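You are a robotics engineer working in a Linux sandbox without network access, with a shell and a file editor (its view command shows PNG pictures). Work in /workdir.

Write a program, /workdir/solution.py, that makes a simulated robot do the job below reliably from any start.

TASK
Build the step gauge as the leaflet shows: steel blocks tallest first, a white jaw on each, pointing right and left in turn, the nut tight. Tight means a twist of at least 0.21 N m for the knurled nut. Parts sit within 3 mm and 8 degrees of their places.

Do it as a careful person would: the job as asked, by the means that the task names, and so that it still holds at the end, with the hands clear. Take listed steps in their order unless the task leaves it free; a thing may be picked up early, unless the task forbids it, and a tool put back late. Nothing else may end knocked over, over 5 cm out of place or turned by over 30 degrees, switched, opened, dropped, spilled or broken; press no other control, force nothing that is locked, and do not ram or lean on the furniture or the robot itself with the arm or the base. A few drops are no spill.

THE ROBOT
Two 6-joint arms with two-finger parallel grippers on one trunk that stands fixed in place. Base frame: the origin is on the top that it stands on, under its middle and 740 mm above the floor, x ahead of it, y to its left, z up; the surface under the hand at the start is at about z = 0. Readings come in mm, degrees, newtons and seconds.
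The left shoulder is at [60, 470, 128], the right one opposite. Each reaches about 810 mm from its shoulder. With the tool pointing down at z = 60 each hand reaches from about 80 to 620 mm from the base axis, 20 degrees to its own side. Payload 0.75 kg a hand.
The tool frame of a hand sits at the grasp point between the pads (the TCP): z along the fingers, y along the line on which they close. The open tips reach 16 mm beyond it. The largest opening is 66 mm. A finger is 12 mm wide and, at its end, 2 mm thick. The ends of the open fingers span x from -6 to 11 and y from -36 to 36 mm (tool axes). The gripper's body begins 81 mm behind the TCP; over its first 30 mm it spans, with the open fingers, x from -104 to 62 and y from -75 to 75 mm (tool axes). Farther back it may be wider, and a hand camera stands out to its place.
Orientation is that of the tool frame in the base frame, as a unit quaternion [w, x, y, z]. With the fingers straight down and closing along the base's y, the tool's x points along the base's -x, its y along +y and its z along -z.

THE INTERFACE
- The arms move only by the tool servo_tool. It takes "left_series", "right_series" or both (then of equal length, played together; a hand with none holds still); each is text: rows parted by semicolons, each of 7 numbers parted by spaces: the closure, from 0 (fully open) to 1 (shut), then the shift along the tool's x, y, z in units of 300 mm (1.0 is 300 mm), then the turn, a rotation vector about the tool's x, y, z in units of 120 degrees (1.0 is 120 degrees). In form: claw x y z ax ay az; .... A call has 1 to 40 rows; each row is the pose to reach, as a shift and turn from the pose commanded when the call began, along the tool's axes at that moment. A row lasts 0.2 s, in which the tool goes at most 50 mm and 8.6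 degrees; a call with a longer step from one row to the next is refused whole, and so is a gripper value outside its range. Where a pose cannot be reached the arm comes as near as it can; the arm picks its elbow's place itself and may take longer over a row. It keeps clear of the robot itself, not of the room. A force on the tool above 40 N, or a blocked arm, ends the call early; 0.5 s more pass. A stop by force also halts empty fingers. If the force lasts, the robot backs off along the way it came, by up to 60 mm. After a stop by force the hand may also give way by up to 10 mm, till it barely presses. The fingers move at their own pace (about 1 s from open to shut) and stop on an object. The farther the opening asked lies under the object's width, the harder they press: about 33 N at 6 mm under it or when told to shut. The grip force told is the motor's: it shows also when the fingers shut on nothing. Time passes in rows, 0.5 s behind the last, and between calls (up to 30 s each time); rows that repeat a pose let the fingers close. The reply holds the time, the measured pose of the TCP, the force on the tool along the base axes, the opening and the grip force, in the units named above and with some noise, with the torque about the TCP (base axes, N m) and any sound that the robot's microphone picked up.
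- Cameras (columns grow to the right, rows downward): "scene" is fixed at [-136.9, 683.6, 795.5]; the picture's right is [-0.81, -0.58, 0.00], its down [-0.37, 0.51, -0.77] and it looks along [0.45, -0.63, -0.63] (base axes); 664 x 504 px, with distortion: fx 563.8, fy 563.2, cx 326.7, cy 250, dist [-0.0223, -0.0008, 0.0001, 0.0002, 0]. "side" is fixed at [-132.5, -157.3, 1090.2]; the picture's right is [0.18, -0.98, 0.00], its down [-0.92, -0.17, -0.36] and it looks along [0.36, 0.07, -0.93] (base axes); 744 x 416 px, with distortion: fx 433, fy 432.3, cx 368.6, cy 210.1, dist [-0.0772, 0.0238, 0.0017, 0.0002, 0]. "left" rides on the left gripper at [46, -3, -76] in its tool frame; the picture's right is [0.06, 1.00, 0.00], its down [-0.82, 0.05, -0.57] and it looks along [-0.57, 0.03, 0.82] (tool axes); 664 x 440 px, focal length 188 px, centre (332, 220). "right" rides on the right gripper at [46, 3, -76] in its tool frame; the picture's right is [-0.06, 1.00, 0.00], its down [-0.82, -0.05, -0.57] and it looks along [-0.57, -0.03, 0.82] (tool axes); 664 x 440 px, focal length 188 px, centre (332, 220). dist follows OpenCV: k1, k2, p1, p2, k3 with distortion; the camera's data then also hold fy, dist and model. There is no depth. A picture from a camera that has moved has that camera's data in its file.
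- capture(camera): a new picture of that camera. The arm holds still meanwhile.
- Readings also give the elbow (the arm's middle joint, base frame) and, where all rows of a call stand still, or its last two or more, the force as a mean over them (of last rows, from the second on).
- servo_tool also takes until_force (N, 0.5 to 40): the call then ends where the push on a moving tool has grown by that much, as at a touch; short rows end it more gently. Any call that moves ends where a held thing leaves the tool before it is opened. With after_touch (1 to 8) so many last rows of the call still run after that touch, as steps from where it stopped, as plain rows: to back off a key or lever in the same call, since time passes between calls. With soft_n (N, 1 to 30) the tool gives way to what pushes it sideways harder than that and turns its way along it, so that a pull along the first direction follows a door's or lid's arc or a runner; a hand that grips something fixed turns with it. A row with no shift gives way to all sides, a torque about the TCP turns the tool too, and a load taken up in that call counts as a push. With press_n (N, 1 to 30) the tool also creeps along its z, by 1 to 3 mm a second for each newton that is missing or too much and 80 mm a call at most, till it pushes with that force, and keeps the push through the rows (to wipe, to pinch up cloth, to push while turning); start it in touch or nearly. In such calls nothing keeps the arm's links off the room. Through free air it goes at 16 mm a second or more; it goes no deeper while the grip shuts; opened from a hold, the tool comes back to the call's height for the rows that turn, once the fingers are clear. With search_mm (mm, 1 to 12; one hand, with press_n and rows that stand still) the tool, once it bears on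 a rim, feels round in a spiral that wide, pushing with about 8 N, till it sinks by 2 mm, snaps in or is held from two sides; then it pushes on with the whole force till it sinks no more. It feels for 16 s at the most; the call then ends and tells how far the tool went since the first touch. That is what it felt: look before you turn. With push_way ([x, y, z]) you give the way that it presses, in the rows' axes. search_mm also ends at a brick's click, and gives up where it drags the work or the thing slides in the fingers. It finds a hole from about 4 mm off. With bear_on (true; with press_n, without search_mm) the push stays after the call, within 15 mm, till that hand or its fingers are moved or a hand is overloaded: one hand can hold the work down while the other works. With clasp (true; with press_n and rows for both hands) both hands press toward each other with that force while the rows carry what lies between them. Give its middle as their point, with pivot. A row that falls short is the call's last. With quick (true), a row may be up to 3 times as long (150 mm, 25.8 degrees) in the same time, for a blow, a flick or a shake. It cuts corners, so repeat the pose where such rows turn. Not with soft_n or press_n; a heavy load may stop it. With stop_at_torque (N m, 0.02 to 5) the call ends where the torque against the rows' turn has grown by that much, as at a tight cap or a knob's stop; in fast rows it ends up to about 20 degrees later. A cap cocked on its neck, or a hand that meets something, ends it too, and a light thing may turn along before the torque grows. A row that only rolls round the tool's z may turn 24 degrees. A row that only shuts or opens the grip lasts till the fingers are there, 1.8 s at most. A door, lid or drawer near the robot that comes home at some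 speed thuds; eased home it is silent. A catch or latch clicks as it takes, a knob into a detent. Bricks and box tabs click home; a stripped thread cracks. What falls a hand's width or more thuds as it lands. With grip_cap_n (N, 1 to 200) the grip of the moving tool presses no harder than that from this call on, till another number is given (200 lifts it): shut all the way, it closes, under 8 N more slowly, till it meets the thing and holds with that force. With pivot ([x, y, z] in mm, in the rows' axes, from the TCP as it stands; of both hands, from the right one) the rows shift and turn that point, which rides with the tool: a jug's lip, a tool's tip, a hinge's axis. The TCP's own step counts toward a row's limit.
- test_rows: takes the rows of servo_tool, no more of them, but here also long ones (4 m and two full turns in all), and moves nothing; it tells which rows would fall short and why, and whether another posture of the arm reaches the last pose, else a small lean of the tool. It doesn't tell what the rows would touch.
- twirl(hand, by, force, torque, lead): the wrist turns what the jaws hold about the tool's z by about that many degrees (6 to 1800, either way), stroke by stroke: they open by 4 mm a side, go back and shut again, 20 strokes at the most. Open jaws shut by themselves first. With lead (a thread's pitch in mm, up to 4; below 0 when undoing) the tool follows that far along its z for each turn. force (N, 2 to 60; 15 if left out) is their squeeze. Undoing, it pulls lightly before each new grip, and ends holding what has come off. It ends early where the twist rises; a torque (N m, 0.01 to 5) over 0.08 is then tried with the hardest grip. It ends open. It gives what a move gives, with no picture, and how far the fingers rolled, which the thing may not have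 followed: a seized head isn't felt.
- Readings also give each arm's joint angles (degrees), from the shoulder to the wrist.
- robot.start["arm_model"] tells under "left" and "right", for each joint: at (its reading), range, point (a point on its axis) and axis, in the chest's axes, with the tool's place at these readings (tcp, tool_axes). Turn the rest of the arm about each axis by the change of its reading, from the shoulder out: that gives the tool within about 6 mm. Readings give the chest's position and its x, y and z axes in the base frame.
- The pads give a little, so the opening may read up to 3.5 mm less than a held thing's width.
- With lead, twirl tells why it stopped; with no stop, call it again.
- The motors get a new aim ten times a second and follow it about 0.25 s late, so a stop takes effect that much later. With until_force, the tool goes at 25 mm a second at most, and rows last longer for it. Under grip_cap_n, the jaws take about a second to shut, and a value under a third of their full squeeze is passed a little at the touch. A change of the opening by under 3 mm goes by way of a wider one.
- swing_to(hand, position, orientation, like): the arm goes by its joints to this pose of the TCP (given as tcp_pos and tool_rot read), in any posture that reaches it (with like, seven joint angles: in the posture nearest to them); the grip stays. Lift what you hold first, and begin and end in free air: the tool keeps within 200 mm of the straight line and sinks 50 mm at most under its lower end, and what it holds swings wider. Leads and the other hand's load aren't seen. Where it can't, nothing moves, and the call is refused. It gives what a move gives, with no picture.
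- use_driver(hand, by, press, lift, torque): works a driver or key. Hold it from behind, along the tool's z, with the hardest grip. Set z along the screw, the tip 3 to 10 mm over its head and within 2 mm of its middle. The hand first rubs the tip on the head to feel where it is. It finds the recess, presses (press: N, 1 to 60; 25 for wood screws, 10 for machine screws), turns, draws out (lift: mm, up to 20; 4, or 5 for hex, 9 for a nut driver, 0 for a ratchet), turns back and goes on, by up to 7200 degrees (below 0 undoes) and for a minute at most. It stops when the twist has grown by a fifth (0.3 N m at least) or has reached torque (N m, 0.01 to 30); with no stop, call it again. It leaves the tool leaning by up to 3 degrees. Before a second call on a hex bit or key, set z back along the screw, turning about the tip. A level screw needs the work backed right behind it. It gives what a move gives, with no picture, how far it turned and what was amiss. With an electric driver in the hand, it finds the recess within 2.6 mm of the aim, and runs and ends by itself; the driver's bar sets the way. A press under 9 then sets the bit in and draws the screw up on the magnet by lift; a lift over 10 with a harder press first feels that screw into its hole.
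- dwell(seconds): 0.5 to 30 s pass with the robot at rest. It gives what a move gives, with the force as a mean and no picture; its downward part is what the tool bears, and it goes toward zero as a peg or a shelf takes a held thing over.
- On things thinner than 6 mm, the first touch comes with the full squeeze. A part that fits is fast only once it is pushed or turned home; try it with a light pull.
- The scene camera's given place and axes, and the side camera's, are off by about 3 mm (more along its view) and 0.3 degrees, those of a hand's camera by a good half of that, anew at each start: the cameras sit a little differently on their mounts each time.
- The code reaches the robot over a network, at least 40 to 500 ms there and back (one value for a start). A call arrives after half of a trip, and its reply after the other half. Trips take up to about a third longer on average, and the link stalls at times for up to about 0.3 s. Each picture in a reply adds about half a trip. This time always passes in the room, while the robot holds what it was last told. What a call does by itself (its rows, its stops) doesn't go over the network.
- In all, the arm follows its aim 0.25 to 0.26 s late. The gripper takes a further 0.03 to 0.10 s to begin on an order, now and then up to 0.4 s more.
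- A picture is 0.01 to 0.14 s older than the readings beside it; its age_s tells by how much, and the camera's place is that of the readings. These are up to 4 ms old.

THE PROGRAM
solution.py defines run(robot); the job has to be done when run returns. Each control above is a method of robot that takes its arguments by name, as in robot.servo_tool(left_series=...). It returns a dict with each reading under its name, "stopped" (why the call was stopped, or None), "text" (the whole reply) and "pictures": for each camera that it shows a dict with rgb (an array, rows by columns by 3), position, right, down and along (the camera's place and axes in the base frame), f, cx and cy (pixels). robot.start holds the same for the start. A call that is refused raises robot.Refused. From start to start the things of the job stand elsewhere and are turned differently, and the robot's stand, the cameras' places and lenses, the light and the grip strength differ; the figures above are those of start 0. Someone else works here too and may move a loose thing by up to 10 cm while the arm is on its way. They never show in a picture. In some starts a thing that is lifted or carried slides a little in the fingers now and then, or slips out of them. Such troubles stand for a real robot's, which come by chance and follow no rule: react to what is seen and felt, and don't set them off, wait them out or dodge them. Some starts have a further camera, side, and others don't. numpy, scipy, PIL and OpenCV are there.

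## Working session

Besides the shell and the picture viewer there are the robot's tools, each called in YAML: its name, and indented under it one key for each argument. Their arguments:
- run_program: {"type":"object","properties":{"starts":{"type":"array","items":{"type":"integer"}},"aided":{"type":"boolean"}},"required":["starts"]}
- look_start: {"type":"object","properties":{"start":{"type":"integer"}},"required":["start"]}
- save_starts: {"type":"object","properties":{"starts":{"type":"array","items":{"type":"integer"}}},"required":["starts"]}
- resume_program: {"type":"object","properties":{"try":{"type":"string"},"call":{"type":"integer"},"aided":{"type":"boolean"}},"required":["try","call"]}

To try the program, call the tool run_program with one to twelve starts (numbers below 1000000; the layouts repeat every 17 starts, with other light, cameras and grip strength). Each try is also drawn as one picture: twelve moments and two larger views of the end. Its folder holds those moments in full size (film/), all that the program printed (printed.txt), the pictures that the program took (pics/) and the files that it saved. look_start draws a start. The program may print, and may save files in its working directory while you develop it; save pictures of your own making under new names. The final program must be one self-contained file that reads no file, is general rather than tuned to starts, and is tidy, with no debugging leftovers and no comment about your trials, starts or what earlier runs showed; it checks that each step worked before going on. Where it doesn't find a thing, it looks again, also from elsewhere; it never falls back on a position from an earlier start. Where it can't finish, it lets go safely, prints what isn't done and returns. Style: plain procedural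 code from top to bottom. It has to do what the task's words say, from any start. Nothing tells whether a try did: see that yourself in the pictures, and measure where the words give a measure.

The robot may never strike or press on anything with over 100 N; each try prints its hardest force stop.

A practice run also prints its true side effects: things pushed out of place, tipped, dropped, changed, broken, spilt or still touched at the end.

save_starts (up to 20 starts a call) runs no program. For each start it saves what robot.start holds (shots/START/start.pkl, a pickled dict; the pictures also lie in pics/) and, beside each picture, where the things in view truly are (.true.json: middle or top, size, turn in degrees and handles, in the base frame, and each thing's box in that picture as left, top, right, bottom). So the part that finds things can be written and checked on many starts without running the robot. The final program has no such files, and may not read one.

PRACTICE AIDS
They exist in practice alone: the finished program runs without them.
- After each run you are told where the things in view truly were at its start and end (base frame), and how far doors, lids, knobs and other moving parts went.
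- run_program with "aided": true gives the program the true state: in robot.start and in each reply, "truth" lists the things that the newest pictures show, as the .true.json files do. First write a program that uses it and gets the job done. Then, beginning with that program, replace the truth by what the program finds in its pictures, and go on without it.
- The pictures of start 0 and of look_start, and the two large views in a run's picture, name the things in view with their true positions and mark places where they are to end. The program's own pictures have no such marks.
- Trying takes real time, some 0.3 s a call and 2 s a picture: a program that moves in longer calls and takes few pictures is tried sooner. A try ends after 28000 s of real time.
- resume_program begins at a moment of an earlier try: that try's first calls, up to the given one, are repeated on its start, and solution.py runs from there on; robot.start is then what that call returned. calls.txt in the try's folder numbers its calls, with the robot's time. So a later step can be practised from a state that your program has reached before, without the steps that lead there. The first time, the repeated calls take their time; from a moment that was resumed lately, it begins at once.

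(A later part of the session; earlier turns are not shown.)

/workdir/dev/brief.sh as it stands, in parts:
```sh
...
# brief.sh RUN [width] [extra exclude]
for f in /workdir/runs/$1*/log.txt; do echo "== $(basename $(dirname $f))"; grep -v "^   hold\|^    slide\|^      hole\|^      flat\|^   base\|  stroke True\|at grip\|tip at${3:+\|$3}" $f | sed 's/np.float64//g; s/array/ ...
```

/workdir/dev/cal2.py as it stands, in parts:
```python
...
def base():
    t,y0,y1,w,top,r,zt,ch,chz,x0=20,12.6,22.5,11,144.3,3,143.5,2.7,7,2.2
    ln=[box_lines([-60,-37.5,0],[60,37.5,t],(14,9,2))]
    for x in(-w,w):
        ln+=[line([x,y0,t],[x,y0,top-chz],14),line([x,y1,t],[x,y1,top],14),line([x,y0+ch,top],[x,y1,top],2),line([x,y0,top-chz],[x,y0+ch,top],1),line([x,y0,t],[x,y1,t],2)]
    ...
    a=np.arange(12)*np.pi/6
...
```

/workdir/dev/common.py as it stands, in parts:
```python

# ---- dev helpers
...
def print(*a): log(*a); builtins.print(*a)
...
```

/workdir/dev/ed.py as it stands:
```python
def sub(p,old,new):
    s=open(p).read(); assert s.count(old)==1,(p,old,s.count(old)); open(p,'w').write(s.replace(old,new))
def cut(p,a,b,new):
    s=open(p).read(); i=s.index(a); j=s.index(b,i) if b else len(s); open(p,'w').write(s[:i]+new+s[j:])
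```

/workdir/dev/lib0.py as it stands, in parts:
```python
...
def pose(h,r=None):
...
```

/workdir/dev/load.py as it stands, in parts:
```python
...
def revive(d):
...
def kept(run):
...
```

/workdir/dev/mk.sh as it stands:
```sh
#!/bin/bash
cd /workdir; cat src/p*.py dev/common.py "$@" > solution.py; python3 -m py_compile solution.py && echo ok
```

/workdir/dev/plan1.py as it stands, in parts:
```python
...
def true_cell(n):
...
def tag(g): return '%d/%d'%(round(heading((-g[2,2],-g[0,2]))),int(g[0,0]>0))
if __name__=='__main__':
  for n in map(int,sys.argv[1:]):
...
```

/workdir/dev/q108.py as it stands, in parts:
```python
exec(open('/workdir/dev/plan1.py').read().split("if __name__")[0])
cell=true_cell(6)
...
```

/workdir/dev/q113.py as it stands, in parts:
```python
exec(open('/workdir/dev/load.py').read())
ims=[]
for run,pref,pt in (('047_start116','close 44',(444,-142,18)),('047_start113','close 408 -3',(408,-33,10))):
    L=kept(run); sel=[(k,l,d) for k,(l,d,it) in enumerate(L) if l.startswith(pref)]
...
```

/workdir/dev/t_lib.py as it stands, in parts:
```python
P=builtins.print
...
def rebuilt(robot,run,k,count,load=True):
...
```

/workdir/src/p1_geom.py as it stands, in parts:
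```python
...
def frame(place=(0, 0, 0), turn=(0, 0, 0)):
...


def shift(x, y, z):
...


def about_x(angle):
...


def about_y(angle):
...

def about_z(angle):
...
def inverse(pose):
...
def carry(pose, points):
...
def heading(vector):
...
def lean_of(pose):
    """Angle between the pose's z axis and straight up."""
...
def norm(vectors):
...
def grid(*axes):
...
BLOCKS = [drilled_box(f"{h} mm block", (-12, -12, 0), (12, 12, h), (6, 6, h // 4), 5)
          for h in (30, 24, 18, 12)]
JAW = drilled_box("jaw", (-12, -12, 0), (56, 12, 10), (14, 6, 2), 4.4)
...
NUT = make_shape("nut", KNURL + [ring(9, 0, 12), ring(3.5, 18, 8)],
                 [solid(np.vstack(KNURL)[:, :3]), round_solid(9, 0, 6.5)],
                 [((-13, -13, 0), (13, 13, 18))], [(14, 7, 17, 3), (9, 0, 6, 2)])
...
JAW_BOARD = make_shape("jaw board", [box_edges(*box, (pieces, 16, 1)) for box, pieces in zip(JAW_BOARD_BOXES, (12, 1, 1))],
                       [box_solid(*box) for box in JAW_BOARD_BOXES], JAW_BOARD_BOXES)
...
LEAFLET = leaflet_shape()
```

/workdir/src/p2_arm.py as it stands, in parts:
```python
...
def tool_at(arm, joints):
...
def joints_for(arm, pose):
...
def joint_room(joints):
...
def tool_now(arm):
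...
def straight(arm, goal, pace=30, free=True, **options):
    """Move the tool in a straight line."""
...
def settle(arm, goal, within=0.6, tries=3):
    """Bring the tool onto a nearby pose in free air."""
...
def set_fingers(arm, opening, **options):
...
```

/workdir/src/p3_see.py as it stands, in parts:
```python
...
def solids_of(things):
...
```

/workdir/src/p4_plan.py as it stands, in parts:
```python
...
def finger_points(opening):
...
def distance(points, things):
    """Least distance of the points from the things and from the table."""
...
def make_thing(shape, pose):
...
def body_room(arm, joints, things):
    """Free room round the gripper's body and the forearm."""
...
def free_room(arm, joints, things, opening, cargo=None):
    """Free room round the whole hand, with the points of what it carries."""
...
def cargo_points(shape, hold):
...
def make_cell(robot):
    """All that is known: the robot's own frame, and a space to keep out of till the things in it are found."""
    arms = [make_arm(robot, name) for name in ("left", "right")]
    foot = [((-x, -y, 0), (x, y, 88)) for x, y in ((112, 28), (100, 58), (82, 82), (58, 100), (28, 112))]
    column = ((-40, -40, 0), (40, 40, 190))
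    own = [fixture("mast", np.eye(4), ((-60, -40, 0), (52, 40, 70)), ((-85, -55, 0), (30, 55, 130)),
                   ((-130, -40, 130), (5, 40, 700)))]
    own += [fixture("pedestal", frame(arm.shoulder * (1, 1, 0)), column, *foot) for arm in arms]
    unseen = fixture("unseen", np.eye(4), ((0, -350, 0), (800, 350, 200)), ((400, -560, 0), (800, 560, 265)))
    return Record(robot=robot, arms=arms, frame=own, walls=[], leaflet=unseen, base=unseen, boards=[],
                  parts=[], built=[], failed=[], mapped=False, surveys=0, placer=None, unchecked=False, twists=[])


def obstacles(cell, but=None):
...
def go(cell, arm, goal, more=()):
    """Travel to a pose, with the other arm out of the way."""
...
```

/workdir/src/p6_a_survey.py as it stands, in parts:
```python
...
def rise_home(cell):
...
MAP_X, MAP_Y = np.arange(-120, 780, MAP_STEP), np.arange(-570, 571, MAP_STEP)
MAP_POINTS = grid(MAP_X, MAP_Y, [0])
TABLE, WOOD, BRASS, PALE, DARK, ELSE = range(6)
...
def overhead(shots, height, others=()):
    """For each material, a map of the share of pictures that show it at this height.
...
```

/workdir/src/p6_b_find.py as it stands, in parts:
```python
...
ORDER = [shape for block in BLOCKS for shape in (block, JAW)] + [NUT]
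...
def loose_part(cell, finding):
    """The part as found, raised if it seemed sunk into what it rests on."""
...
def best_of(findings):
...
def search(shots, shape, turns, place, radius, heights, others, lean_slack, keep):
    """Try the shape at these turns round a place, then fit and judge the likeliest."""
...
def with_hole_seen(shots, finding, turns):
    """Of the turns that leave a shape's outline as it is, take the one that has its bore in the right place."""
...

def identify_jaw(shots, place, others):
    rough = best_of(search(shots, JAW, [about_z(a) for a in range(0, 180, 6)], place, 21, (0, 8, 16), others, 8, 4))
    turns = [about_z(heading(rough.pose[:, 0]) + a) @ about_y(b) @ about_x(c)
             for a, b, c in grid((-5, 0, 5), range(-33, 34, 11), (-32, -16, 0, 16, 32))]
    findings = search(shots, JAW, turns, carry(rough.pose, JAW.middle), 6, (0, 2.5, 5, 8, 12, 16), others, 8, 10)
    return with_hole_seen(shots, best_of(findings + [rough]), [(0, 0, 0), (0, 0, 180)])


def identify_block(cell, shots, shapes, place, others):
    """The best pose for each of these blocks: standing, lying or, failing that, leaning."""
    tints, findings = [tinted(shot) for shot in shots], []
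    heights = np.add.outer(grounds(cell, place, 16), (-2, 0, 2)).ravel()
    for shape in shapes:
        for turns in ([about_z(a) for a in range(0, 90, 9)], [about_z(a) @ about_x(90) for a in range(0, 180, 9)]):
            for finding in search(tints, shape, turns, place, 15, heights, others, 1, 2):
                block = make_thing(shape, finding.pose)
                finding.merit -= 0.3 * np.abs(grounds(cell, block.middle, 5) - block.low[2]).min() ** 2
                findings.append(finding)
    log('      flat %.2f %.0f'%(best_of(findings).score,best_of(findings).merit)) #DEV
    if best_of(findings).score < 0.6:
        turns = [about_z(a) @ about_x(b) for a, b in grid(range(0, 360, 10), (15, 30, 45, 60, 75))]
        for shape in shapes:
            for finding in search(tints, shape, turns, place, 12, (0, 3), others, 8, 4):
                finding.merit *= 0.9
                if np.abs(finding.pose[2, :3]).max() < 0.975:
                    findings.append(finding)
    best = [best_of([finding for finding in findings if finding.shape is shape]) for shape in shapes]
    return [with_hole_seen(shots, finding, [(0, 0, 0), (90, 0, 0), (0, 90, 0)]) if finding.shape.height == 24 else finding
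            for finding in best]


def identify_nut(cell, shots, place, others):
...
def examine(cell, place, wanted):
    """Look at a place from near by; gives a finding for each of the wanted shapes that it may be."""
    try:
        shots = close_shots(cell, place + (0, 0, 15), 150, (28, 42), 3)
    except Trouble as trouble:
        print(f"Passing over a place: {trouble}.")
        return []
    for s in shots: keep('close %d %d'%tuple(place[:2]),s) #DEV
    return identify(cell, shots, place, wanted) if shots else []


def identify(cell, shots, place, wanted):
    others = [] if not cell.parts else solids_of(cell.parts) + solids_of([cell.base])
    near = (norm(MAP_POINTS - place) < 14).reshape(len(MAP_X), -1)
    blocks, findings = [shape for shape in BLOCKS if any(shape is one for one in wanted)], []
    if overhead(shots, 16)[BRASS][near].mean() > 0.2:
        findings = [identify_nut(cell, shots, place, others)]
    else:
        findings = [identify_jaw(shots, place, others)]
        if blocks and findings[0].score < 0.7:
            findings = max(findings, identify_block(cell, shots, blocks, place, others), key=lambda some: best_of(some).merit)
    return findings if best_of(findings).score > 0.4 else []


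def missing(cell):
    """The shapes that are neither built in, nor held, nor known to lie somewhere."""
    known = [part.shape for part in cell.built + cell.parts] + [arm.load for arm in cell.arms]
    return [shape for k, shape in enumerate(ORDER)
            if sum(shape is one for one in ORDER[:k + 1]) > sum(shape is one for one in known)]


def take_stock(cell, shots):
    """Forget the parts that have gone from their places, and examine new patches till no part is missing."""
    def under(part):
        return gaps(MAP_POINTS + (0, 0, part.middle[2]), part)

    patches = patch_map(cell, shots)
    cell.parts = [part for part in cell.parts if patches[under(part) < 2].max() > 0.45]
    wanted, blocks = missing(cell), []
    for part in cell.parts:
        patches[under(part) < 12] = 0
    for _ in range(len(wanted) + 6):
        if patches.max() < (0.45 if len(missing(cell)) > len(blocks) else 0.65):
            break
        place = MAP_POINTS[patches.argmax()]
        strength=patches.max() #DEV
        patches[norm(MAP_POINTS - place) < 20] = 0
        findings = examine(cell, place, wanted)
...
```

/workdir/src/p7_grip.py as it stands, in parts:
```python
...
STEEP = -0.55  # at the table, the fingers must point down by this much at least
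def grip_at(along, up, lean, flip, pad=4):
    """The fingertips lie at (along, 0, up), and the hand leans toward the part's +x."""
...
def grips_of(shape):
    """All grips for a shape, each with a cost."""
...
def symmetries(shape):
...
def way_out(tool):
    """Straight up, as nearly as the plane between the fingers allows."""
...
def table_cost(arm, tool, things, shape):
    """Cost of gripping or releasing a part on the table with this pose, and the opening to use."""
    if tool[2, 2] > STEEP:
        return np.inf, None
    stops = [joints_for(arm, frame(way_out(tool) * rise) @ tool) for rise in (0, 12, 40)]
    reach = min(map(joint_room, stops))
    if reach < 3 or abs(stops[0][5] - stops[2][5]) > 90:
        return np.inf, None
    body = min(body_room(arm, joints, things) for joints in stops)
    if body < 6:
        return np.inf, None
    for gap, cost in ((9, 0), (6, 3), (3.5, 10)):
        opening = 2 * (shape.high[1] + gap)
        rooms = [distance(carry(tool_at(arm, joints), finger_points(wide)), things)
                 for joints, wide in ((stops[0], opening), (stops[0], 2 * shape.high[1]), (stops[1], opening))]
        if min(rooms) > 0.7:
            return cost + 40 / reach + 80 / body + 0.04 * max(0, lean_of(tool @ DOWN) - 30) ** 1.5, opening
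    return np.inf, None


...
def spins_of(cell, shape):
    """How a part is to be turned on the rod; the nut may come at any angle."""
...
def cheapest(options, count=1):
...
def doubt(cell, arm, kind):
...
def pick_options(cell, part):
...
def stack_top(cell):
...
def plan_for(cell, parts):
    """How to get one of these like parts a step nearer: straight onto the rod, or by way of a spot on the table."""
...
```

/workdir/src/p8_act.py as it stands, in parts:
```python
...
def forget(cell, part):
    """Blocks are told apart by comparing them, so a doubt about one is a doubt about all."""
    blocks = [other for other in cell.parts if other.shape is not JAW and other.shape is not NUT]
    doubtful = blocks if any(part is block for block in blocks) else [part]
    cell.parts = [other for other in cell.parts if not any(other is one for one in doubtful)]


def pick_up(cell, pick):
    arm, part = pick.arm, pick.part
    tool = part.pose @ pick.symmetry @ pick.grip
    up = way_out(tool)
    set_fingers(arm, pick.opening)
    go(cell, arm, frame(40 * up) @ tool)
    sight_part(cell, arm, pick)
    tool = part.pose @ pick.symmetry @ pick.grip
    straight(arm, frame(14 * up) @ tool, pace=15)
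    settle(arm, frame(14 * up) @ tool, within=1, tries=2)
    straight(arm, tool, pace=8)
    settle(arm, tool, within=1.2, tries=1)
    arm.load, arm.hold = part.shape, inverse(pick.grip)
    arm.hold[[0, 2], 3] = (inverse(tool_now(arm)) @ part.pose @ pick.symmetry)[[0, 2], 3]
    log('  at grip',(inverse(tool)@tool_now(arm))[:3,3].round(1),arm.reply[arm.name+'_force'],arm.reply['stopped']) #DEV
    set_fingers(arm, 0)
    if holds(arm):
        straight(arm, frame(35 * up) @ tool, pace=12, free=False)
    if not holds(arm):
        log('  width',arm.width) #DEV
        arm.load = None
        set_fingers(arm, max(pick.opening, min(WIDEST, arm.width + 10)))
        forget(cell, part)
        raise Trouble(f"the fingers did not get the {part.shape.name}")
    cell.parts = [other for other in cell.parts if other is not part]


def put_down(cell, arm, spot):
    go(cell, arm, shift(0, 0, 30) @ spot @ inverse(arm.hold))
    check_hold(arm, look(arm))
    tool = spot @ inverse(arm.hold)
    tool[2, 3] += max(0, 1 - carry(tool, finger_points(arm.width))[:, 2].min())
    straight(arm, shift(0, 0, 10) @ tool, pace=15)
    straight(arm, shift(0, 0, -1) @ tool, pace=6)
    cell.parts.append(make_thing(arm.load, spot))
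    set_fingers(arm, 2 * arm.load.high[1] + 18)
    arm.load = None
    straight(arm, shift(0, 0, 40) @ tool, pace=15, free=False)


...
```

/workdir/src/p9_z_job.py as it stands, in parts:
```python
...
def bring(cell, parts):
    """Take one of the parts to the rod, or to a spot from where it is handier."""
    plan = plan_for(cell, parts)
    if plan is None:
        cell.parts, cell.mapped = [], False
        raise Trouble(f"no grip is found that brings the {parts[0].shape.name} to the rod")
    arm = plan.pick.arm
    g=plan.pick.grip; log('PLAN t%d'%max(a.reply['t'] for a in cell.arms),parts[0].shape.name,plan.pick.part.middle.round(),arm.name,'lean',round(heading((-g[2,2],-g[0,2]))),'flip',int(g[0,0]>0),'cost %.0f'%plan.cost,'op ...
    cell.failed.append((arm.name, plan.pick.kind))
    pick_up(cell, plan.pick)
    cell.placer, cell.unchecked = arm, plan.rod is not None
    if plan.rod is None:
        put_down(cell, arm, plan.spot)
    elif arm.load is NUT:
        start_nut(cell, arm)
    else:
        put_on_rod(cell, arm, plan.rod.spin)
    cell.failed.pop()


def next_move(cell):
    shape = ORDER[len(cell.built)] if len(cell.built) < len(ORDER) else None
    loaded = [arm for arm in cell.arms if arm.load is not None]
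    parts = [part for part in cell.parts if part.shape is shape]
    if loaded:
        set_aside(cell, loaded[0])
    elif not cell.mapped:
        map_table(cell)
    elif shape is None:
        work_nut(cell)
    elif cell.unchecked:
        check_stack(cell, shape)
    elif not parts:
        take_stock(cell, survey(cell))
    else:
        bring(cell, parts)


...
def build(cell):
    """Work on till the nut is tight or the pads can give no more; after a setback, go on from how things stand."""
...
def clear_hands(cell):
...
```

View /workdir/dev/v.png

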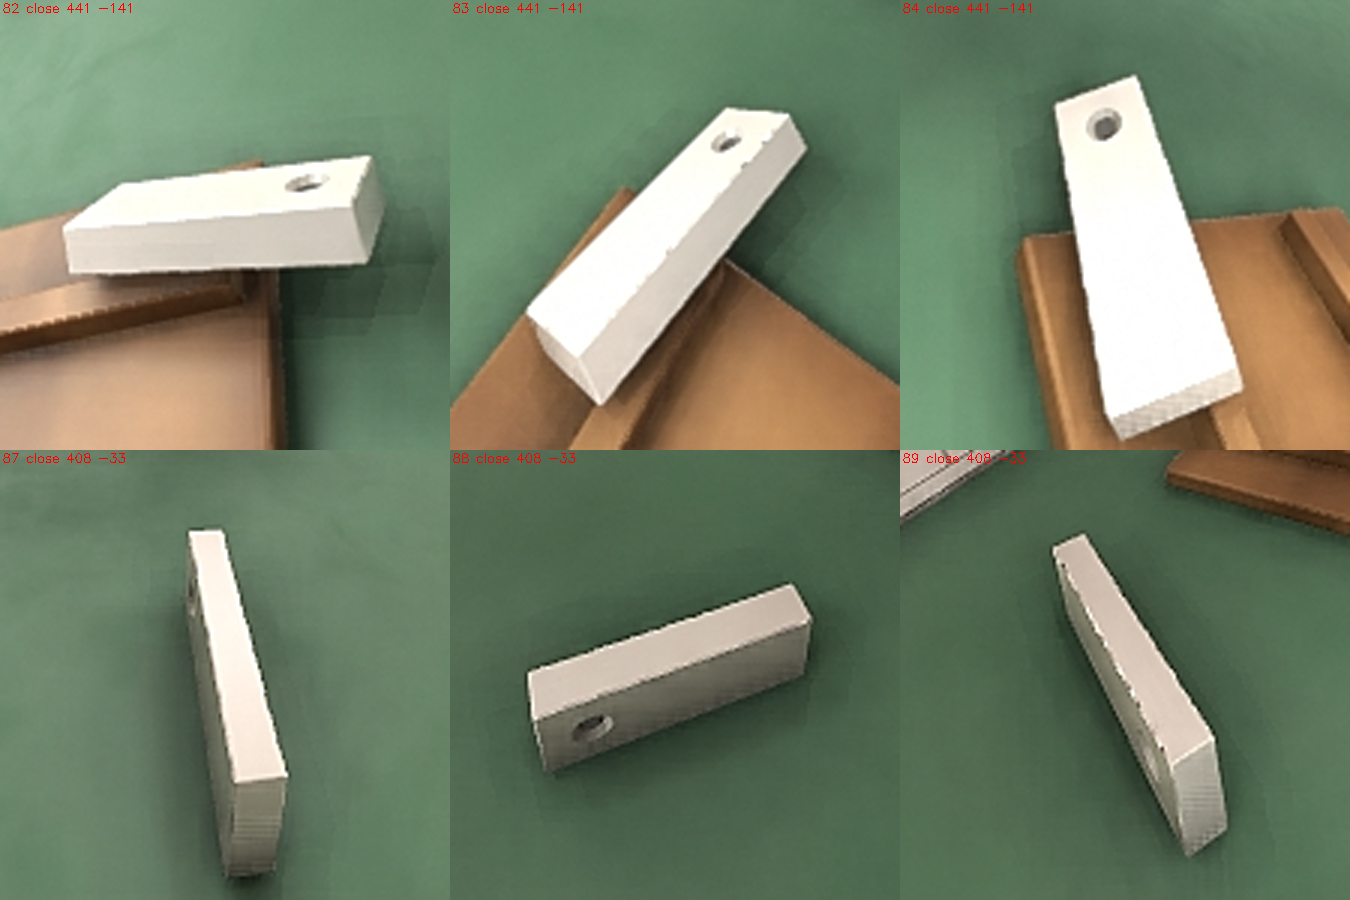

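```bash
cd /workdir && cat > dev/q116.py <<'E'
exec(open('/workdir/dev/plan1.py').read().split("if __name__")[0])
import collections
L=kept('047_start116'); shots=[revive(L[k][1]) for k in (82,83,84)]
cell=true_cell(14); cell.parts=[p for p in cell.parts if p.shape is NUT]
for s in ORDER[:7]: cell.built.append(make_thing(s,cell.base.pose@shift(0,0,stack_top(cell))@spins_of(cell,s)[0]))
f=identify_jaw(shots,np.array([441.,-141,0]),[]); part=loose_part(cell,f); cell.parts.append(part)
print(part.pose.round(2),part.middle,part.low)
cell.leaflet=make_thing(LEAFLET,shift(645,57,0)@about_z(-79))
cell.boards[[b.shape is JAW_BOARD for b in cell.boards].index(True)]=make_thing(JAW_BOARD,shift(349,-178,0)@about_z(-90))
pickle.dump((part.pose,),open('/workdir/dev/j116.pkl','wb'))
things=obstacles(cell,but=part); arm=cell.arms[1]
for arm in cell.arms[1:]:
  for kind,(grip,cost) in enumerate(grips_of(JAW)):
    for sym in symmetries(JAW):
        tool=part.pose@sym@grip
        if tool[2,2]>STEEP: continue
        stops=[joints_for(arm,frame(way_out(tool)*r)@tool) for r in (0,12,40)]
        reach=min(map(joint_room,stops)); body=min(body_room(arm,j,things) for j in stops)
        rooms=[distance(carry(tool_at(arm,j),finger_points(w)),things) for j,w in ((stops[0],31),(stops[0],24),(stops[1],31))]
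        print(arm.name,kind,tag(grip),carry(grip,(4,0,15.3)).round(1),'reach %.0f body %.0f'%(reach,body),np.round(rooms,1),stops[0].round())
E
python3 dev/q116.py
```

```text
[[  -0.99   -0.09    0.08  465.33]
 [   0.13   -0.8     0.59 -147.99]
 [   0.01    0.6     0.8    15.44]
 [   0.      0.      0.      1.  ]] [ 443.92 -142.26   19.68] [ 408.65 -159.04    8.12]
right 0 42/0 [21.   0.   5.3] reach 19 body 20 [-1.6  0.5  8. ] [  60.   44.   78.  -53.   80. -107.]
right 1 42/0 [21.   0.   7.8] reach 19 body 22 [ 0.4  2.5 10.1] [  60.   44.   77.  -53.   80. -107.]
right 2 42/1 [21.   0.   5.3] reach 19 body 27 [-1.4  0.7  8.2] [ 60.  44.  76. -53.  80.  72.]
right 3 42/1 [21.   0.   7.8] reach 18 body 29 [ 0.6  2.7 10.3] [ 60.  44.  75. -53.  80.  71.]
right 8 32/0 [23.   0.   4.6] reach 16 body 32 [-1.6  0.5  8. ] [  58.   46.   69.  -44.   86. -114.]
right 9 32/0 [23.   0.   7.1] reach 15 body 34 [ 0.4  2.5 10.2] [  58.   46.   68.  -44.   86. -115.]
right 10 32/1 [23.   0.   4.6] reach 14 body 36 [-1.4  0.7  8.2] [ 57.  47.  67. -44.  87.  64.]
right 11 32/1 [23.   0.   7.1] reach 14 body 38 [ 0.6  2.7 10.4] [ 57.  47.  66. -44.  87.  64.]
right 12 22/0 [25.   0.   3.7] reach 10 body 40 [-1.5  0.6  8.1] [  55.   50.   58.  -36.   94. -120.]
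right 13 22/0 [25.   0.   6.2] reach 10 body 42 [ 0.5  2.6 10.3] [  56.   50.   58.  -36.   94. -120.]
right 14 22/1 [25.   0.   3.7] reach 8 body 42 [-1.4  0.7  8.2] [ 55.  51.  56. -36.  95.  59.]
right 15 22/1 [25.   0.   6.2] reach 8 body 44 [ 0.6  2.7 10.5] [ 55.  51.  55. -36.  95.  58.]
right 16 10/0 [34.   0.   2.7] reach -6 body 47 [-1.4  0.7  8.5] [  53.   56.   46.  -27.  105. -125.]
right 17 10/0 [34.   0.   5.2] reach -10 body 49 [ 0.6  2.7 10.8] [  53.   56.   45.  -27.  106. -125.]
right 18 10/1 [34.   0.   2.7] reach -16 body 48 [-1.3  0.8  8.5] [ 52.  57.  42. -28. 106.  54.]
right 19 10/1 [34.   0.   5.2] reach -16 body 50 [ 0.7  2.8 10.8] [ 52.  58.  41. -28. 107.  54.]
right 20 0/0 [43.   0.   1.8] reach -16 body 49 [-1.3  0.7  8.4] [  50.   62.   33.  -20.  116. -126.]
right 21 0/0 [43.   0.   4.3] reach -16 body 51 [ 0.7  2.7 10.8] [  51.   63.   31.  -21.  117. -127.]
right 22 0/1 [43.   0.   1.8] reach -16 body 49 [-1.4  0.7  8.3] [ 50.  65.  28. -21. 118.  52.]
right 23 0/1 [43.   0.   4.3] reach -16 body 51 [ 0.6  2.7 10.1] [ 50.  65.  26. -21. 119.  51.]
right 24 -12/0 [47.   0.   2.9] reach -16 body 46 [-2.3 -0.2  6.4] [  47.   73.   11.  -13.  132. -127.]
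right 25 -12/0 [47.   0.   5.4] reach -16 body 47 [-0.5  1.6  8.2] [  47.   73.   11.  -13.  133. -127.]
right 26 -12/1 [47.   0.   2.9] reach -16 body 44 [-2.7 -0.6  6. ] [ 47.  73.  11. -13. 132.  52.]
right 27 -12/1 [47.   0.   5.4] reach -16 body 46 [-0.8  1.2  7.8] [ 47.  73.  11. -13. 132.  52.]
right 28 0/0 [36.   0.   1.8] reach -16 body 49 [-1.4  0.7  8.2] [  50.   64.   29.  -21.  118. -128.]
right 29 0/0 [36.   0.   4.3] reach -16 body 51 [ 0.6  2.7 10. ] [  50.   65.   27.  -21.  119. -128.]
right 30 0/1 [36.   0.   1.8] reach -16 body 49 [-1.4  0.7  7.7] [ 49.  68.  22. -22. 121.  50.]
right 31 0/1 [36.   0.   4.3] reach -16 body 51 [0.6 2.7 9.5] [ 49.  69.  18. -23. 123.  49.]
right 32 -6/0 [41.   0.   2.3] reach -16 body 48 [-1.6  0.5  7.1] [  49.   73.   11.  -18.  129. -130.]
right 33 -6/0 [41.   0.   4.8] reach -16 body 50 [0.2 2.3 8.9] [  49.   73.   11.  -18.  129. -130.]
right 34 -6/1 [41.   0.   2.3] reach -16 body 47 [-2.1  0.   6.7] [ 48.  73.  11. -19. 129.  49.]
right 35 -6/1 [41.   0.   4.8] reach -16 body 49 [-0.2  1.9  8.5] [ 48.  73.  11. -19. 129.  49.]
right 36 0/0 [22.   0.   1.8] reach -16 body 49 [-1.6  0.5  7.1] [  49.   73.   11.  -24.  125. -133.]
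right 37 0/0 [22.   0.   4.3] reach -16 body 51 [0.2 2.3 8.9] [  49.   73.   11.  -24.  126. -133.]
right 38 0/1 [22.   0.   1.8] reach -16 body 47 [-2.1 -0.   6.6] [ 48.  73.  11. -24. 125.  46.]
right 39 0/1 [22.   0.   4.3] reach -16 body 49 [-0.3  1.8  8.4] [ 48.  73.  11. -24. 125.  46.]
right 40 -25/0 [22.  0.  4.] reach -20 body 36 [-3.8 -2.9 -1.2] [  42.   75.   11.   -3.  138. -124.]
right 41 -25/0 [22.   0.   6.5] reach -20 body 38 [-3.2 -1.1  0.2] [  42.   74.   11.   -3.  138. -124.]
right 42 -25/1 [22.  0.  4.] reach -19 body 29 [-3.9 -3.   0. ] [ 41.  75.  11.  -3. 138.  55.]
right 43 -25/1 [22.   0.   6.5] reach -19 body 30 [-3.3 -1.3  0.3] [ 41.  75.  11.  -3. 138.  55.]
right 44 0/0 [8.  0.  1.8] reach -16 body 48 [-1.3 -0.4  6.2] [  48.   73.   11.  -24.  125. -134.]
right 45 0/0 [8.  0.  4.3] reach -16 body 50 [-0.7  1.4  8. ] [  48.   73.   11.  -24.  125. -134.]
right 46 0/1 [8.  0.  1.8] reach -16 body 42 [-2.9 -0.8  5.6] [ 47.  73.  11. -25. 125.  45.]
right 47 0/1 [8.  0.  4.3] reach -16 body 44 [-1.1  0.9  7.3] [ 47.  73.  11. -25. 125.  45.]
right 48 -20/0 [2.  0.  3.6] reach -17 body 38 [-3.9 -3.8  1.1] [  42.   74.   11.   -9.  135. -129.]
right 49 -20/0 [2.  0.  6.1] reach -17 body 40 [-3.8 -2.1  2.6] [  42.   74.   11.   -9.  136. -128.]
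right 50 -20/1 [2.  0.  3.6] reach -17 body 26 [-3.9 -4.   2.2] [ 41.  74.  11.  -9. 135.  51.]
right 51 -20/1 [2.  0.  6.1] reach -17 body 28 [-3.6 -2.3  3.1] [ 41.  74.  11.  -9. 135.  51.]
```

```bash
cd /workdir && cl(){ sed 's/np.float64//g; s/array//g; s/  */ /g; s/\[ /[/g' | cut -c1-${1:-170}; }; n=$(grep -n "^STOP" runs/047_start112/log.txt | head -1 | cut -d: -f1); sed -n "$((n-12)),$((n+12))p" runs/047_start112/log.txt | cl 250; echo ======; head -8 runs/047_start114/log.txt | cl; echo =====; grep -B5 -A6 "did not get" runs/047_start115/log.txt | cl; echo ====;  grep -B5 -A3 "Trying" runs/047_start112/log.txt | cl; cat dev/t_lib.py
```

```text
 hold 0.83 [0. 0. -0.] tip -0.0 w 23.7
 unjam [0.2 0.4 137.4] [-3.1, -3.6, -2.6] [0.43 0.58]
 slide [0.6 0.7 129.7] step 8.0 [3.0, 3.7, 3.1]
 slide [0.8 1. 115.4] step 18.0 [2.0, 1.6, 0.4]
 slide [0.8 1. 100.9] step 18.0 [1.8, 1.7, 3.5]
 slide [0.8 0.7 98.1] step 7.4 [-1.1, -2.4, 2.4]
 hold 0.68 [1.2 0.3 -1.6] tip 0.9 w 23.7
 down [0.4 -0.9 99.3] release 96 seat 96
 signs [23. 23.]
PLAN t1157 jaw [291. -319. 5.] right lean 0 flip 0 cost 40 open 42 drop 0
 sight 0.86 [-0.4 -0.1 0.1] [0.1 0. -1.2]
TEXT 1179.8 ['stops so far: 1, the hardest at 48 N', 'stopped in row 3 (right hand): the force on the tool passed its limit at 48 N (the readings are from after the stop); the commanded pose is now the measured one']
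STOP right 1179.8 stopped in row 3 (right hand): the force on the tool passed its limit at 48 N (the readings are from after the stop); the commanded pose is now the measured one [311.3, -318.4, 26.5] [29. 0. 132. 4. 45. 54.] [1.7, -0.3, 5.2]
 at grip [-3.8 4.7 -8.2] [1.7, -0.3, 5.2] stopped in row 3 (right hand): the force on the tool passed its limit at 48 N (the readings are from after the stop); the commanded pose is now the measured one
 width 0.1
Trying again: the fingers did not get the jaw.
 hole [(-6.5), (11.5)]
 patch 0.79 [294. -303.] [('jaw', 112, (0.79))] (([297., -304., 5.]), -22, 0)
 hole [(12.3), (-7.7)]
 patch 0.79 [354. -303.] [('jaw', 129, (0.88))] (([354., -306., 4.]), 146, 1)
PLAN t1342 jaw [297. -304. 5.] right lean 32 flip 1 cost 27 open 42 relay [439. -41.]
 sight 0.91 [-0. -0. -0.3] [-0.2 0.1 0.2]
 at grip [0.3 -0.4 0.8] [1.6, 1.0, -1.4] None
 hold 0.87 [0.4 -0.2 -0.6] tip 0.5 w 23.3
PLAN t1402 jaw [420. -30. 5.] left lean 42 flip 1 cost 11 open 42 drop 0
======
leaflet 0.78 [510. -123.] [518. -108.] -96
base 0.82 [113, 59] [0.5 0.34 0.45 0.42 0.64 0.39]
Trying again: the base is not to be seen.
leaflet 0.53 [510. -120.] [513. -114.] -97
base 0.81 [328, 168] [0.77 0.66 0.72 0.69 0.83 0.49]
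cal [0.86 0.86 0.79 0.88 0.82 0.8 0.78 0.77 0.79 0.78]
 miss [1.2 3.3 1.3 0.6 1. 1.4 1.7 1.3 2.1 0.9] moved [-5.33 1.46] [-0.8 0.2 0.4 3.8 1.3 -0.3] [-0.5 -0.2 0.2 1.6 0.3 -4.3]
leaflet 0.89 [504. -96.] [503. -93.] -92
=====
 sight 0.88 [0.7 2.4 0.1] [0. -0. -0.3]
 at grip [0.5 -0.4 -1.4] [-0.9, -2.7, 1.4] None
TEXT 1387.3 ['stopped in row 7 (right hand): the held thing left the tool; the commanded pose is now the measured one']
STOP right 1387.3 stopped in row 7 (right hand): the held thing left the tool; the commanded pose is now the measured one [331.2, -103.0, 48.2] [48. 52. 50. 15. 113. -8.]
 width 0.0
Trying again: the fingers did not get the jaw.
 hole [(12.1), (-6.9)]
 patch 0.94 [312. -105.] [('jaw', 131, (0.88))] (([313., -106., 6.]), 43, 1)
PLAN t1516 jaw [313. -106. 6.] right lean 0 flip 0 cost 46 open 36 relay [360. -8.]
 sight 0.82 [0.2 0.4 0.1] [0.3 -0.3 -0.1]
 at grip [-3.7 1.2 -7. ] [2.1, 3.7, 13.0] None
 hold 0.84 [-0.5 -0.1 -0.4] tip 2.8 w 23.5
====
 hold 0.70 [-0. -0. 0.] tip 0.1 w 23.6
 down [0.9 1.4 22.6] release 22 seat 22
 signs [29. 27.]
PLAN t686 jaw [387. -275. 15.] right lean 32 flip 1 cost 25 open 42 relay [439. -41.]
 sight 0.11 [-11. -3.9 0.3] [0. 0. -1.4]
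Trying again: the jaw is not where it was.
PLAN t709 jaw [195. -160. 18.] right lean 32 flip 0 cost 26 open 42 relay [439. -41.]
 sight 0.89 [0.2 0.1 0.6] [-0.1 -0. -0.4]
 at grip [-0.7 0.4 0.1] [-0.2, -0.4, 0.5] None
--
 sight 0.86 [-0.4 -0.1 0.1] [0.1 0. -1.2]
TEXT 1179.8 ['stops so far: 1, the hardest at 48 N', 'stopped in row 3 (right hand): the force on the tool passed its limit at 48 N (the readings are from after the stop)
STOP right 1179.8 stopped in row 3 (right hand): the force on the tool passed its limit at 48 N (the readings are from after the stop); the commanded pose is now the meas
 at grip [-3.8 4.7 -8.2] [1.7, -0.3, 5.2] stopped in row 3 (right hand): the force on the tool passed its limit at 48 N (the readings are from after the stop); the comman
 width 0.1
Trying again: the fingers did not get the jaw.
 hole [(-6.5), (11.5)]
 patch 0.79 [294. -303.] [('jaw', 112, (0.79))] (([297., -304., 5.]), -22, 0)
 hole [(12.3), (-7.7)]
P=builtins.print
def tr(robot,cam='scene'):
    T=robot.capture(camera=cam)['truth']
    return ' '.join('%s %s y%.0f t%.1f'%(t['name'][-4:],np.array(t['centre']),t['yaw'],t.get('tilt',0)) for t in T if t['name'][-3:] in('ase','nut'))
def rebuilt(robot,run,k,count,load=True):
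    import glob
    f=open(glob.glob('/workdir/runs/%s/shots.pkl'%run)[0],'rb'); L=[]
    while f.peek(1): L.append(pickle.load(f))
    label,d,items=L[k]; S={s.name:s for s in BLOCKS+[JAW,NUT,BASE]}
    arm=d['arm']; arm.robot=robot; arm.load=S[arm.load.name] if arm.load and load else None; note(arm,robot.dwell(seconds=.5)); arm.goal=arm.read
    base=make_thing(BASE,flat(items[1][1]))
    robot.start['pictures']={n:robot.capture(camera=n)['pictures'][n] for n in('left','right','scene')}
    cell=make_cell(robot); other=[e['arm'] for _,e,_ in L[:k] if 'arm' in e and e['arm'].name!=arm.name][-1]
    other.robot=robot; other.load=None; note(other,arm.reply); other.goal=other.read
    cell.arms=sorted([arm,other],key=lambda a:a.name); cell.base=base; cell.mapped=True
    cell.leaflet=make_thing(LEAFLET,shift(900,0,0))
    for shape in ORDER[:count]: cell.built.append(make_thing(shape,base.pose@shift(0,0,stack_top(cell))@spins_of(cell,shape)[0]))
    return cell,arm
```

```bash
cd /workdir && python3 - <<'E'
exec(open('dev/ed.py').read())
p='src/p7_grip.py'
sub(p,"for gap, cost in ((9, 0), (6, 3), (3.5, 10)):","for gap, least, cost in ((9, 0.7, 0), (6, 0.7, 3), (3.5, 0.7, 10), (3, -0.5, 35), (3, -2, 70)):")
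sub(p,"if min(rooms) > 0.7:","if min(rooms) > least:")
p='src/p6_b_find.py'
cut(p,'def identify_jaw(','def identify_block(','''def identify_jaw(shots, place, others):
    """The best pose for a jaw: flat or leaning or, failing that, on edge."""
    best = best_of(search(shots, JAW, [about_z(a) for a in range(0, 180, 6)], place, 21, (0, 8, 16), others, 8, 4))
    way, middle = heading(best.pose[:, 0]), carry(best.pose, JAW.middle)
    for pitches, rolls in ((range(-33, 34, 11), range(-32, 33, 16)), ((-14, 0, 14), range(48, 133, 14))):
        turns = [about_z(way + a) @ about_y(b) @ about_x(c) for a, b, c in grid((-5, 0, 5), pitches, rolls)]
        best = best_of([best] + search(shots, JAW, turns, middle, 6, (0, 2.5, 5, 8, 12, 16), others, 8, 10))
        if best.score > 0.7:
            break
    return with_hole_seen(shots, best, [(0, 0, 0), (0, 0, 180)])


''')
sub(p,'''    wanted, blocks = missing(cell), []
''','''    wanted, blocks, cell.stale = missing(cell), [], False
''')
p='src/p4_plan.py'
sub(p,'''                  parts=[], built=[], failed=[], mapped=False, surveys=0, placer=None, unchecked=False, twists=[])''',
'''                  parts=[], built=[], failed=[], twists=[], surveys=0, placer=None,
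                  mapped=False, stale=False, unchecked=False)''')
p='src/p8_act.py'
sub(p,'''    cell.parts = [other for other in cell.parts if not any(other is one for one in doubtful)]
''','''    cell.parts = [other for other in cell.parts if not any(other is one for one in doubtful)]
    cell.stale = True
''')
sub(p,'''    settle(arm, tool, within=1.2, tries=1)
''','''    if norm((tool_now(arm) - tool)[:3, 3]) < 5:  # else a finger rests on something and must not press harder
        settle(arm, tool, within=1.2, tries=1)
''')
sub(p,'''def put_down(''','''def nudge(cell, part):
    """Push a part that no grip suits a little way with the shut fingers, so high up that a jaw on edge lies down."""
    things, points, options = obstacles(cell, but=part), cargo_points(part.shape, part.pose), []
    for arm, angle, roll in itertools.product(cell.arms, range(0, 360, 90), (90, -90)):
        way = frame((*part.middle[:2], max(4, part.high[2] - 6)), (0, 0, heading(part.pose[:, 0]) + angle))
        depth = -carry(inverse(way), points)[:, 0].min()
        start, end = (way @ shift(x - depth, 0, 0) @ about_z(roll) @ grip_at(0, 0, 0, 0) for x in (-12, 14))
        stops = [joints_for(arm, pose) for pose in (shift(0, 0, 40) @ start, start, end)]
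        room = min(min(joint_room(joints), free_room(arm, joints, things, 0)) for joints in stops)
        if room > 2:
            ahead = distance(carry(frame(22 * way[:3, 0] + (0, 0, 6)), points), things)
            options.append(Record(arm=arm, angle=angle, start=start, end=end,
                                  cost=depth + 40 / room - 3 * min(ahead, 5) + doubt(cell, arm, ("push", angle))))
    if options:
        push = cheapest(options)[0]
        log('NUDGE',push.arm.name,push.start[:3,3].round(),push.end[:3,3].round(),round(push.cost)) #DEV
        cell.failed.append((push.arm.name, ("push", push.angle)))
        set_fingers(push.arm, 0)
        go(cell, push.arm, shift(0, 0, 40) @ push.start)
        straight(push.arm, push.start, pace=8)
        straight(push.arm, push.end, pace=4, free=False)
        straight(push.arm, shift(0, 0, 50) @ push.end, pace=12, free=False)
    forget(cell, part)


def put_down(''')
p='src/p9_z_job.py'
sub(p,'''    if plan is None:
        cell.parts, cell.mapped = [], False
''','''    if plan is None:
        if cheapest(pick_options(cell, parts[0])):
            cell.parts, cell.mapped = [], False
        else:
            nudge(cell, parts[0])
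''')
sub(p,"    elif not parts:\n","    elif cell.stale or not parts:\n")
E
cat > dev/q113b.py <<'E'
exec(open('/workdir/dev/plan1.py').read().split("if __name__")[0])
L=kept('047_start113')
cell=true_cell(11); cell.parts=[p for p in cell.parts if p.shape is NUT]
for s in ORDER[:7]: cell.built.append(make_thing(s,cell.base.pose@shift(0,0,stack_top(cell))@spins_of(cell,s)[0]))
log=print
for ks in ((87,88,89),(105,106,107),(127,128,129)):
    t0=time.time(); f=identify(cell,[revive(L[k][1]) for k in ks],np.array([408.,-31,0]),[JAW])[0]; part=loose_part(cell,f)
    print(round(f.score,2),round(f.merit),part.middle,round(lean_of(part.pose)),round(heading(part.pose[:,0])),round(time.time()-t0,1))
cell.parts.append(part); print(plan_for(cell,[part]))
rise_home(cell); nudge(cell,part)
# the rolled jaw
cell=true_cell(14); cell.parts=[p for p in cell.parts if p.shape is NUT]
for s in ORDER[:7]: cell.built.append(make_thing(s,cell.base.pose@shift(0,0,stack_top(cell))@spins_of(cell,s)[0]))
pose,=pickle.load(open('/workdir/dev/j116.pkl','rb'))
for dz in (1,0,-1,-2,-3):
    part=make_thing(JAW,shift(0,0,dz)@pose); cell.parts=cell.parts[:1]+[part]; pl=plan_for(cell,[part]); print(dz,pl and (round(pl.cost),tag(pl.pick.grip),pl.pick.opening,pl.rod is None))
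E
python3 dev/q113b.py 2>&1 | sed 's/np.float64//g'
```

```text
      hole [(0.6), (8.7)]
0.84 121 [408.19 -33.72  12.61] 90 -24 3.9
      hole [(1.1), (9.3)]
0.83 115 [410.13 -34.83  12.52] 90 -24 3.8
      hole [(-1.8), (9.1)]
0.83 118 [408.97 -34.15  12.68] 90 -24 3.6
None
NUDGE right [398. -48.  34.] [409. -24.  34.] -7
1 (37, '42/1', (31.0), False)
0 (62, '42/1', np.int64(30), False)
-1 (62, '42/1', np.int64(30), False)
-2 (97, '42/1', np.int64(30), False)
-3 None
```

```bash
cd /workdir && cat > dev/qblk.py <<'E'
exec(open('/workdir/dev/load.py').read())
import re
for run in sys.argv[1:]:
    L=kept(run); txt=open(glob.glob('/workdir/runs/%s/log.txt'%run)[0]).read().replace('np.float64','')
    out=[]
    for m in re.finditer(r"patch [\d.]+ \[ *(-?\d+)\. +(-?\d+)\.\] \[(\('(?:30|24|18|12).*?)\] \(",txt):
        x,y=int(m[1]),int(m[2]); merit=max(int(v) for v in re.findall(r"', (-?\d+),",m[3]))
        sh=[revive(d) for l,d,_ in L if l=='close %d %d'%(x,y)][:3]
        f=identify_jaw(sh,np.array([x,y,0.]),[]); out.append('%d/%d(%.2f)'%(merit,f.merit,f.score))
        if len(out)==4: break
    print(run,*out,flush=True)
E
(python3 dev/qblk.py 046_start10{2,3,4,5,6,7,8,9} 046_start11{0,1} > dev/o1.txt &) ; python3 dev/qblk.py 047_start11{2,3,4,5,6,7,8} 047_start12{2,3,5}; sleep 15; cat dev/o1.txt
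python3 - <<'E'
exec(open('/workdir/dev/load.py').read())
L=kept('047_start113'); print([(k,L[k][0]) for k in range(76,90)])
E
awk '$2>1500 && $2<1580' runs/047_start113/calls.txt | head -30 | tr '\n' ';'
```

```text
047_start112 70/20(0.38) 69/26(0.42) 70/45(0.56) 73/24(0.41)
047_start113 55/31(0.43) 68/23(0.39) 58/24(0.41) 44/27(0.43)
047_start114 67/27(0.40) 68/40(0.51) 75/40(0.50) 76/32(0.44)
047_start115 48/26(0.42) 55/34(0.47) 51/35(0.46) 43/33(0.48)
047_start116 63/47(0.50) 71/38(0.48) 71/40(0.51) 62/48(0.54)
047_start117 44/12(0.35) 43/28(0.46) 50/5(0.32) 42/35(0.46)
047_start118 40/28(0.46) 44/27(0.44) 58/21(0.39) 58/40(0.48)
047_start122 43/34(0.46) 42/27(0.42) 40/21(0.40) 41/3(0.30)
047_start123 73/33(0.46) 74/24(0.41) 71/24(0.43) 74/33(0.45)
047_start125 82/12(0.35) 57/20(0.38) 65/42(0.52) 76/31(0.43)
046_start102 62/28(0.43) 69/30(0.43) 78/14(0.35) 79/30(0.45)
046_start103 58/46(0.52) 65/33(0.47) 61/25(0.41) 78/9(0.33)
046_start104 54/31(0.49) 56/28(0.43) 62/23(0.40) 61/16(0.37)
046_start105 55/27(0.43) 59/28(0.42) 59/15(0.37) 62/21(0.38)
046_start106 86/36(0.48) 80/21(0.40) 82/35(0.45) 73/33(0.48)
046_start107 70/27(0.45) 51/29(0.45) 69/14(0.35) 58/29(0.43)
046_start108 62/17(0.36) 56/39(0.49) 45/19(0.38) 71/31(0.42)
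046_start109 41/24(0.42) 57/5(0.32) 44/31(0.45) 53/29(0.43)
046_start110 63/34(0.44) 66/30(0.44) 85/38(0.47) 75/19(0.38)
046_start111 66/27(0.41) 67/29(0.43) 64/23(0.39) 64/13(0.36)
[(76, 'hover'), (77, 'hover'), (78, 'after'), (79, 'pick'), (80, 'hover'), (81, 'hover'), (82, 'after'), (83, 'pick'), (84, 'after'), (85, 'stack'), (86, 'stack'), (87, 'close 408 -33'), (88, 'close 408 -33'), (89, 'close 408 -33')]
596 1501.7 s servo_tool;597 1504.7 s servo_tool;598 1504.8 s capture;599 1506.5 s servo_tool;600 1506.6 s capture;601 1513.3 s servo_tool;602 1519.4 s servo_tool;603 1520.8 s servo_tool;604 1520.9 s capture;605 1527.1 s servo_tool;606 1528.5 s servo_tool;607 1528.6 s capture;608 1535.3 s servo_tool;609 1536.7 s servo_tool;610 1538.3 s servo_tool;611 1543.0 s servo_tool;612 1543.1 s capture;613 1547.2 s servo_tool;614 1548.7 s servo_tool;615 1548.8 s capture;616 1552.1 s servo_tool;617 1552.2 s capture;618 1555.3 s servo_tool;619 1555.5 s capture;620 1558.4 s servo_tool;621 1558.5 s capture;622 1563.2 s servo_tool;623 1563.3 s capture;624 1572.1 s servo_tool;625 1573.5 s servo_tool;
```

```bash
cd /workdir && cat runs/04[2367]*/log.txt | sed 's/np.float64//g' | grep -o "patch [0-9.]* .*('jaw', [-0-9]*, ([0-9.]*))" | sed "s/.*'jaw', //; s/[(),]//g" | awk '{print $2,$1}' | sort -n | awk 'NR<=14{printf "%s/%s ",$1,$2} END{print "n="NR}'; cat > dev/qblk2.py <<'E'
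exec(open('/workdir/dev/plan1.py').read().split("if __name__")[0])
import re
for run in sys.argv[1:]:
    cell=true_cell(int(run.split('start')[1])%17)
    L=kept(run); txt=open(glob.glob('/workdir/runs/%s/log.txt'%run)[0]).read().replace('np.float64','')
    out=[]
    for m in re.finditer(r"patch [\d.]+ \[ *(-?\d+)\. +(-?\d+)\.\] \[\('jaw', (\d+)",txt):
        x,y=int(m[1]),int(m[2])
        sh=[revive(d) for l,d,_ in L if l=='close %d %d'%(x,y)][:3]
        f=best_of(identify_block(cell,sh,BLOCKS,np.array([x,y,0.]),[])); out.append('%s/%d(%.2f)'%(m[3],f.merit,f.score))
        if len(out)==4: break
    print(run,*out,flush=True)
E
(python3 dev/qblk2.py 046_start10{2,7} > dev/o1.txt &) ; python3 dev/qblk2.py 047_start11{6,7}; sleep 10; cat dev/o1.txt
```

```text
0.48/41 0.49/44 0.5/45 0.51/47 0.66/86 0.69/89 0.71/90 0.72/92 0.72/96 0.73/96 0.73/96 0.73/97 0.74/106 0.74/97 n=172
047_start116 119/14(0.39) 116/24(0.44) 135/9(0.34) 97/26(0.44)
047_start117 119/14(0.41) 106/17(0.40) 116/17(0.39) 133/5(0.33)
046_start102 109/12(0.37) 114/26(0.45) 103/25(0.45) 134/16(0.41)
046_start107 129/13(0.37) 113/3(0.31) 118/19(0.40) 97/5(0.35)
```

```bash
cd /workdir && python3 - <<'E'
exec(open('dev/ed.py').read())
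p='src/p6_b_find.py'
cut(p,'def identify(cell','def missing(','''def identify(cell, shots, place, wanted):
    others = solids_of(cell.parts + [cell.base])
    near = (norm(MAP_POINTS - place) < 14).reshape(len(MAP_X), -1)
    blocks = [shape for shape in BLOCKS if any(shape is one for one in wanted)]
    if overhead(shots, 16)[BRASS][near].mean() > 0.2:
        findings = [identify_nut(cell, shots, place, others)]
    else:
        findings = [identify_jaw(shots, place, others)]
        if blocks and findings[0].score < 0.7:
            steel = identify_block(cell, shots, blocks, place, others)
            if best_of(steel).merit + 15 > findings[0].merit:  # a jaw's end fits a block too, but not the other way
                findings = steel
    return findings if best_of(findings).score > 0.4 else []


''')
E
cat > dev/t_113.py <<'E'
def run(robot):
    cell,arm=rebuilt(robot,'047_start113',82,7,load=False); cell.mapped=False
    for a in cell.arms: a.hold=None
    build(cell); clear_hands(cell); P('done',cell.twists)
E
dev/mk.sh dev/t_lib.py dev/t_113.py
```

```text
ok
```

resume_program:
  try: "047_start113"
  call: 608

```text
start 113: the program ran to its end; ended at 2506 s after 392 calls; force stops 0; side effects: none; picture: runs/048_start113/film.png
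truly, at the start (base frame, mm): step gauge base middle [217.0, 40.0, 78.0], turned 54.0 degrees; thirty millimetre block middle [485.0, 253.0, 12.0], turned -140.0 degrees; ceramic jaw middle [212.0, -155.0, 5.0], turned -42.0 degrees; twenty-four millimetre block middle [245.0, 310.0, 12.0], turned 24.0 degrees; ceramic jaw middle [313.0, -234.0, 13.0], turned -122.0 degrees; eighteen millimetre block middle [466.0, 351.0, 15.0], turned 92.0 degrees; ceramic jaw middle [424.0, -214.0, 15.0], turned 162.0 degrees; twelve millimetre block middle [301.0, 205.0, 6.0], turned 75.0 degrees; ceramic jaw middle [448.0, -82.0, 5.0], turned -27.0 degrees; knurled nut middle [341.0, -319.0, 9.0], turned 150.0 degrees; jaw board middle [359.0, -170.0, 8.0], turned -85.0 degrees; step gauge leaflet middle [627.0, 39.0, 133.0], turned -90.0 degrees; block board middle [381.0, 349.0, 6.0], turned -78.0 degrees
truly, at the end (base frame, mm): step gauge base middle [217.0, 40.0, 78.0], turned 54.0 degrees; thirty millimetre block middle [217.0, 40.0, 37.0], turned 55.0 degrees; ceramic jaw middle [204.0, 22.0, 91.0], turned -127.0 degrees; twenty-four millimetre block middle [217.0, 39.0, 74.0], turned -37.0 degrees; ceramic jaw middle [230.0, 57.0, 119.0], turned 53.0 degrees; eighteen millimetre block middle [217.0, 39.0, 105.0], turned -126.0 degrees; ceramic jaw middle [230.0, 57.0, 57.0], turned 53.0 degrees; twelve millimetre block middle [217.0, 39.0, 130.0], turned -38.0 degrees; ceramic jaw middle [204.0, 22.0, 141.0], turned -128.0 degrees; knurled nut middle [217.0, 40.0, 155.0], turned 127.0 degrees; block board middle [381.0, 349.0, 6.0], turned -78.0 degrees; jaw board middle [359.0, -170.0, 8.0], turned -85.0 degrees
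Trying again: no grip is found that brings the jaw to the rod.
Trying again: the fingers did not get the nut.
done [np.float64(0.35)]
```

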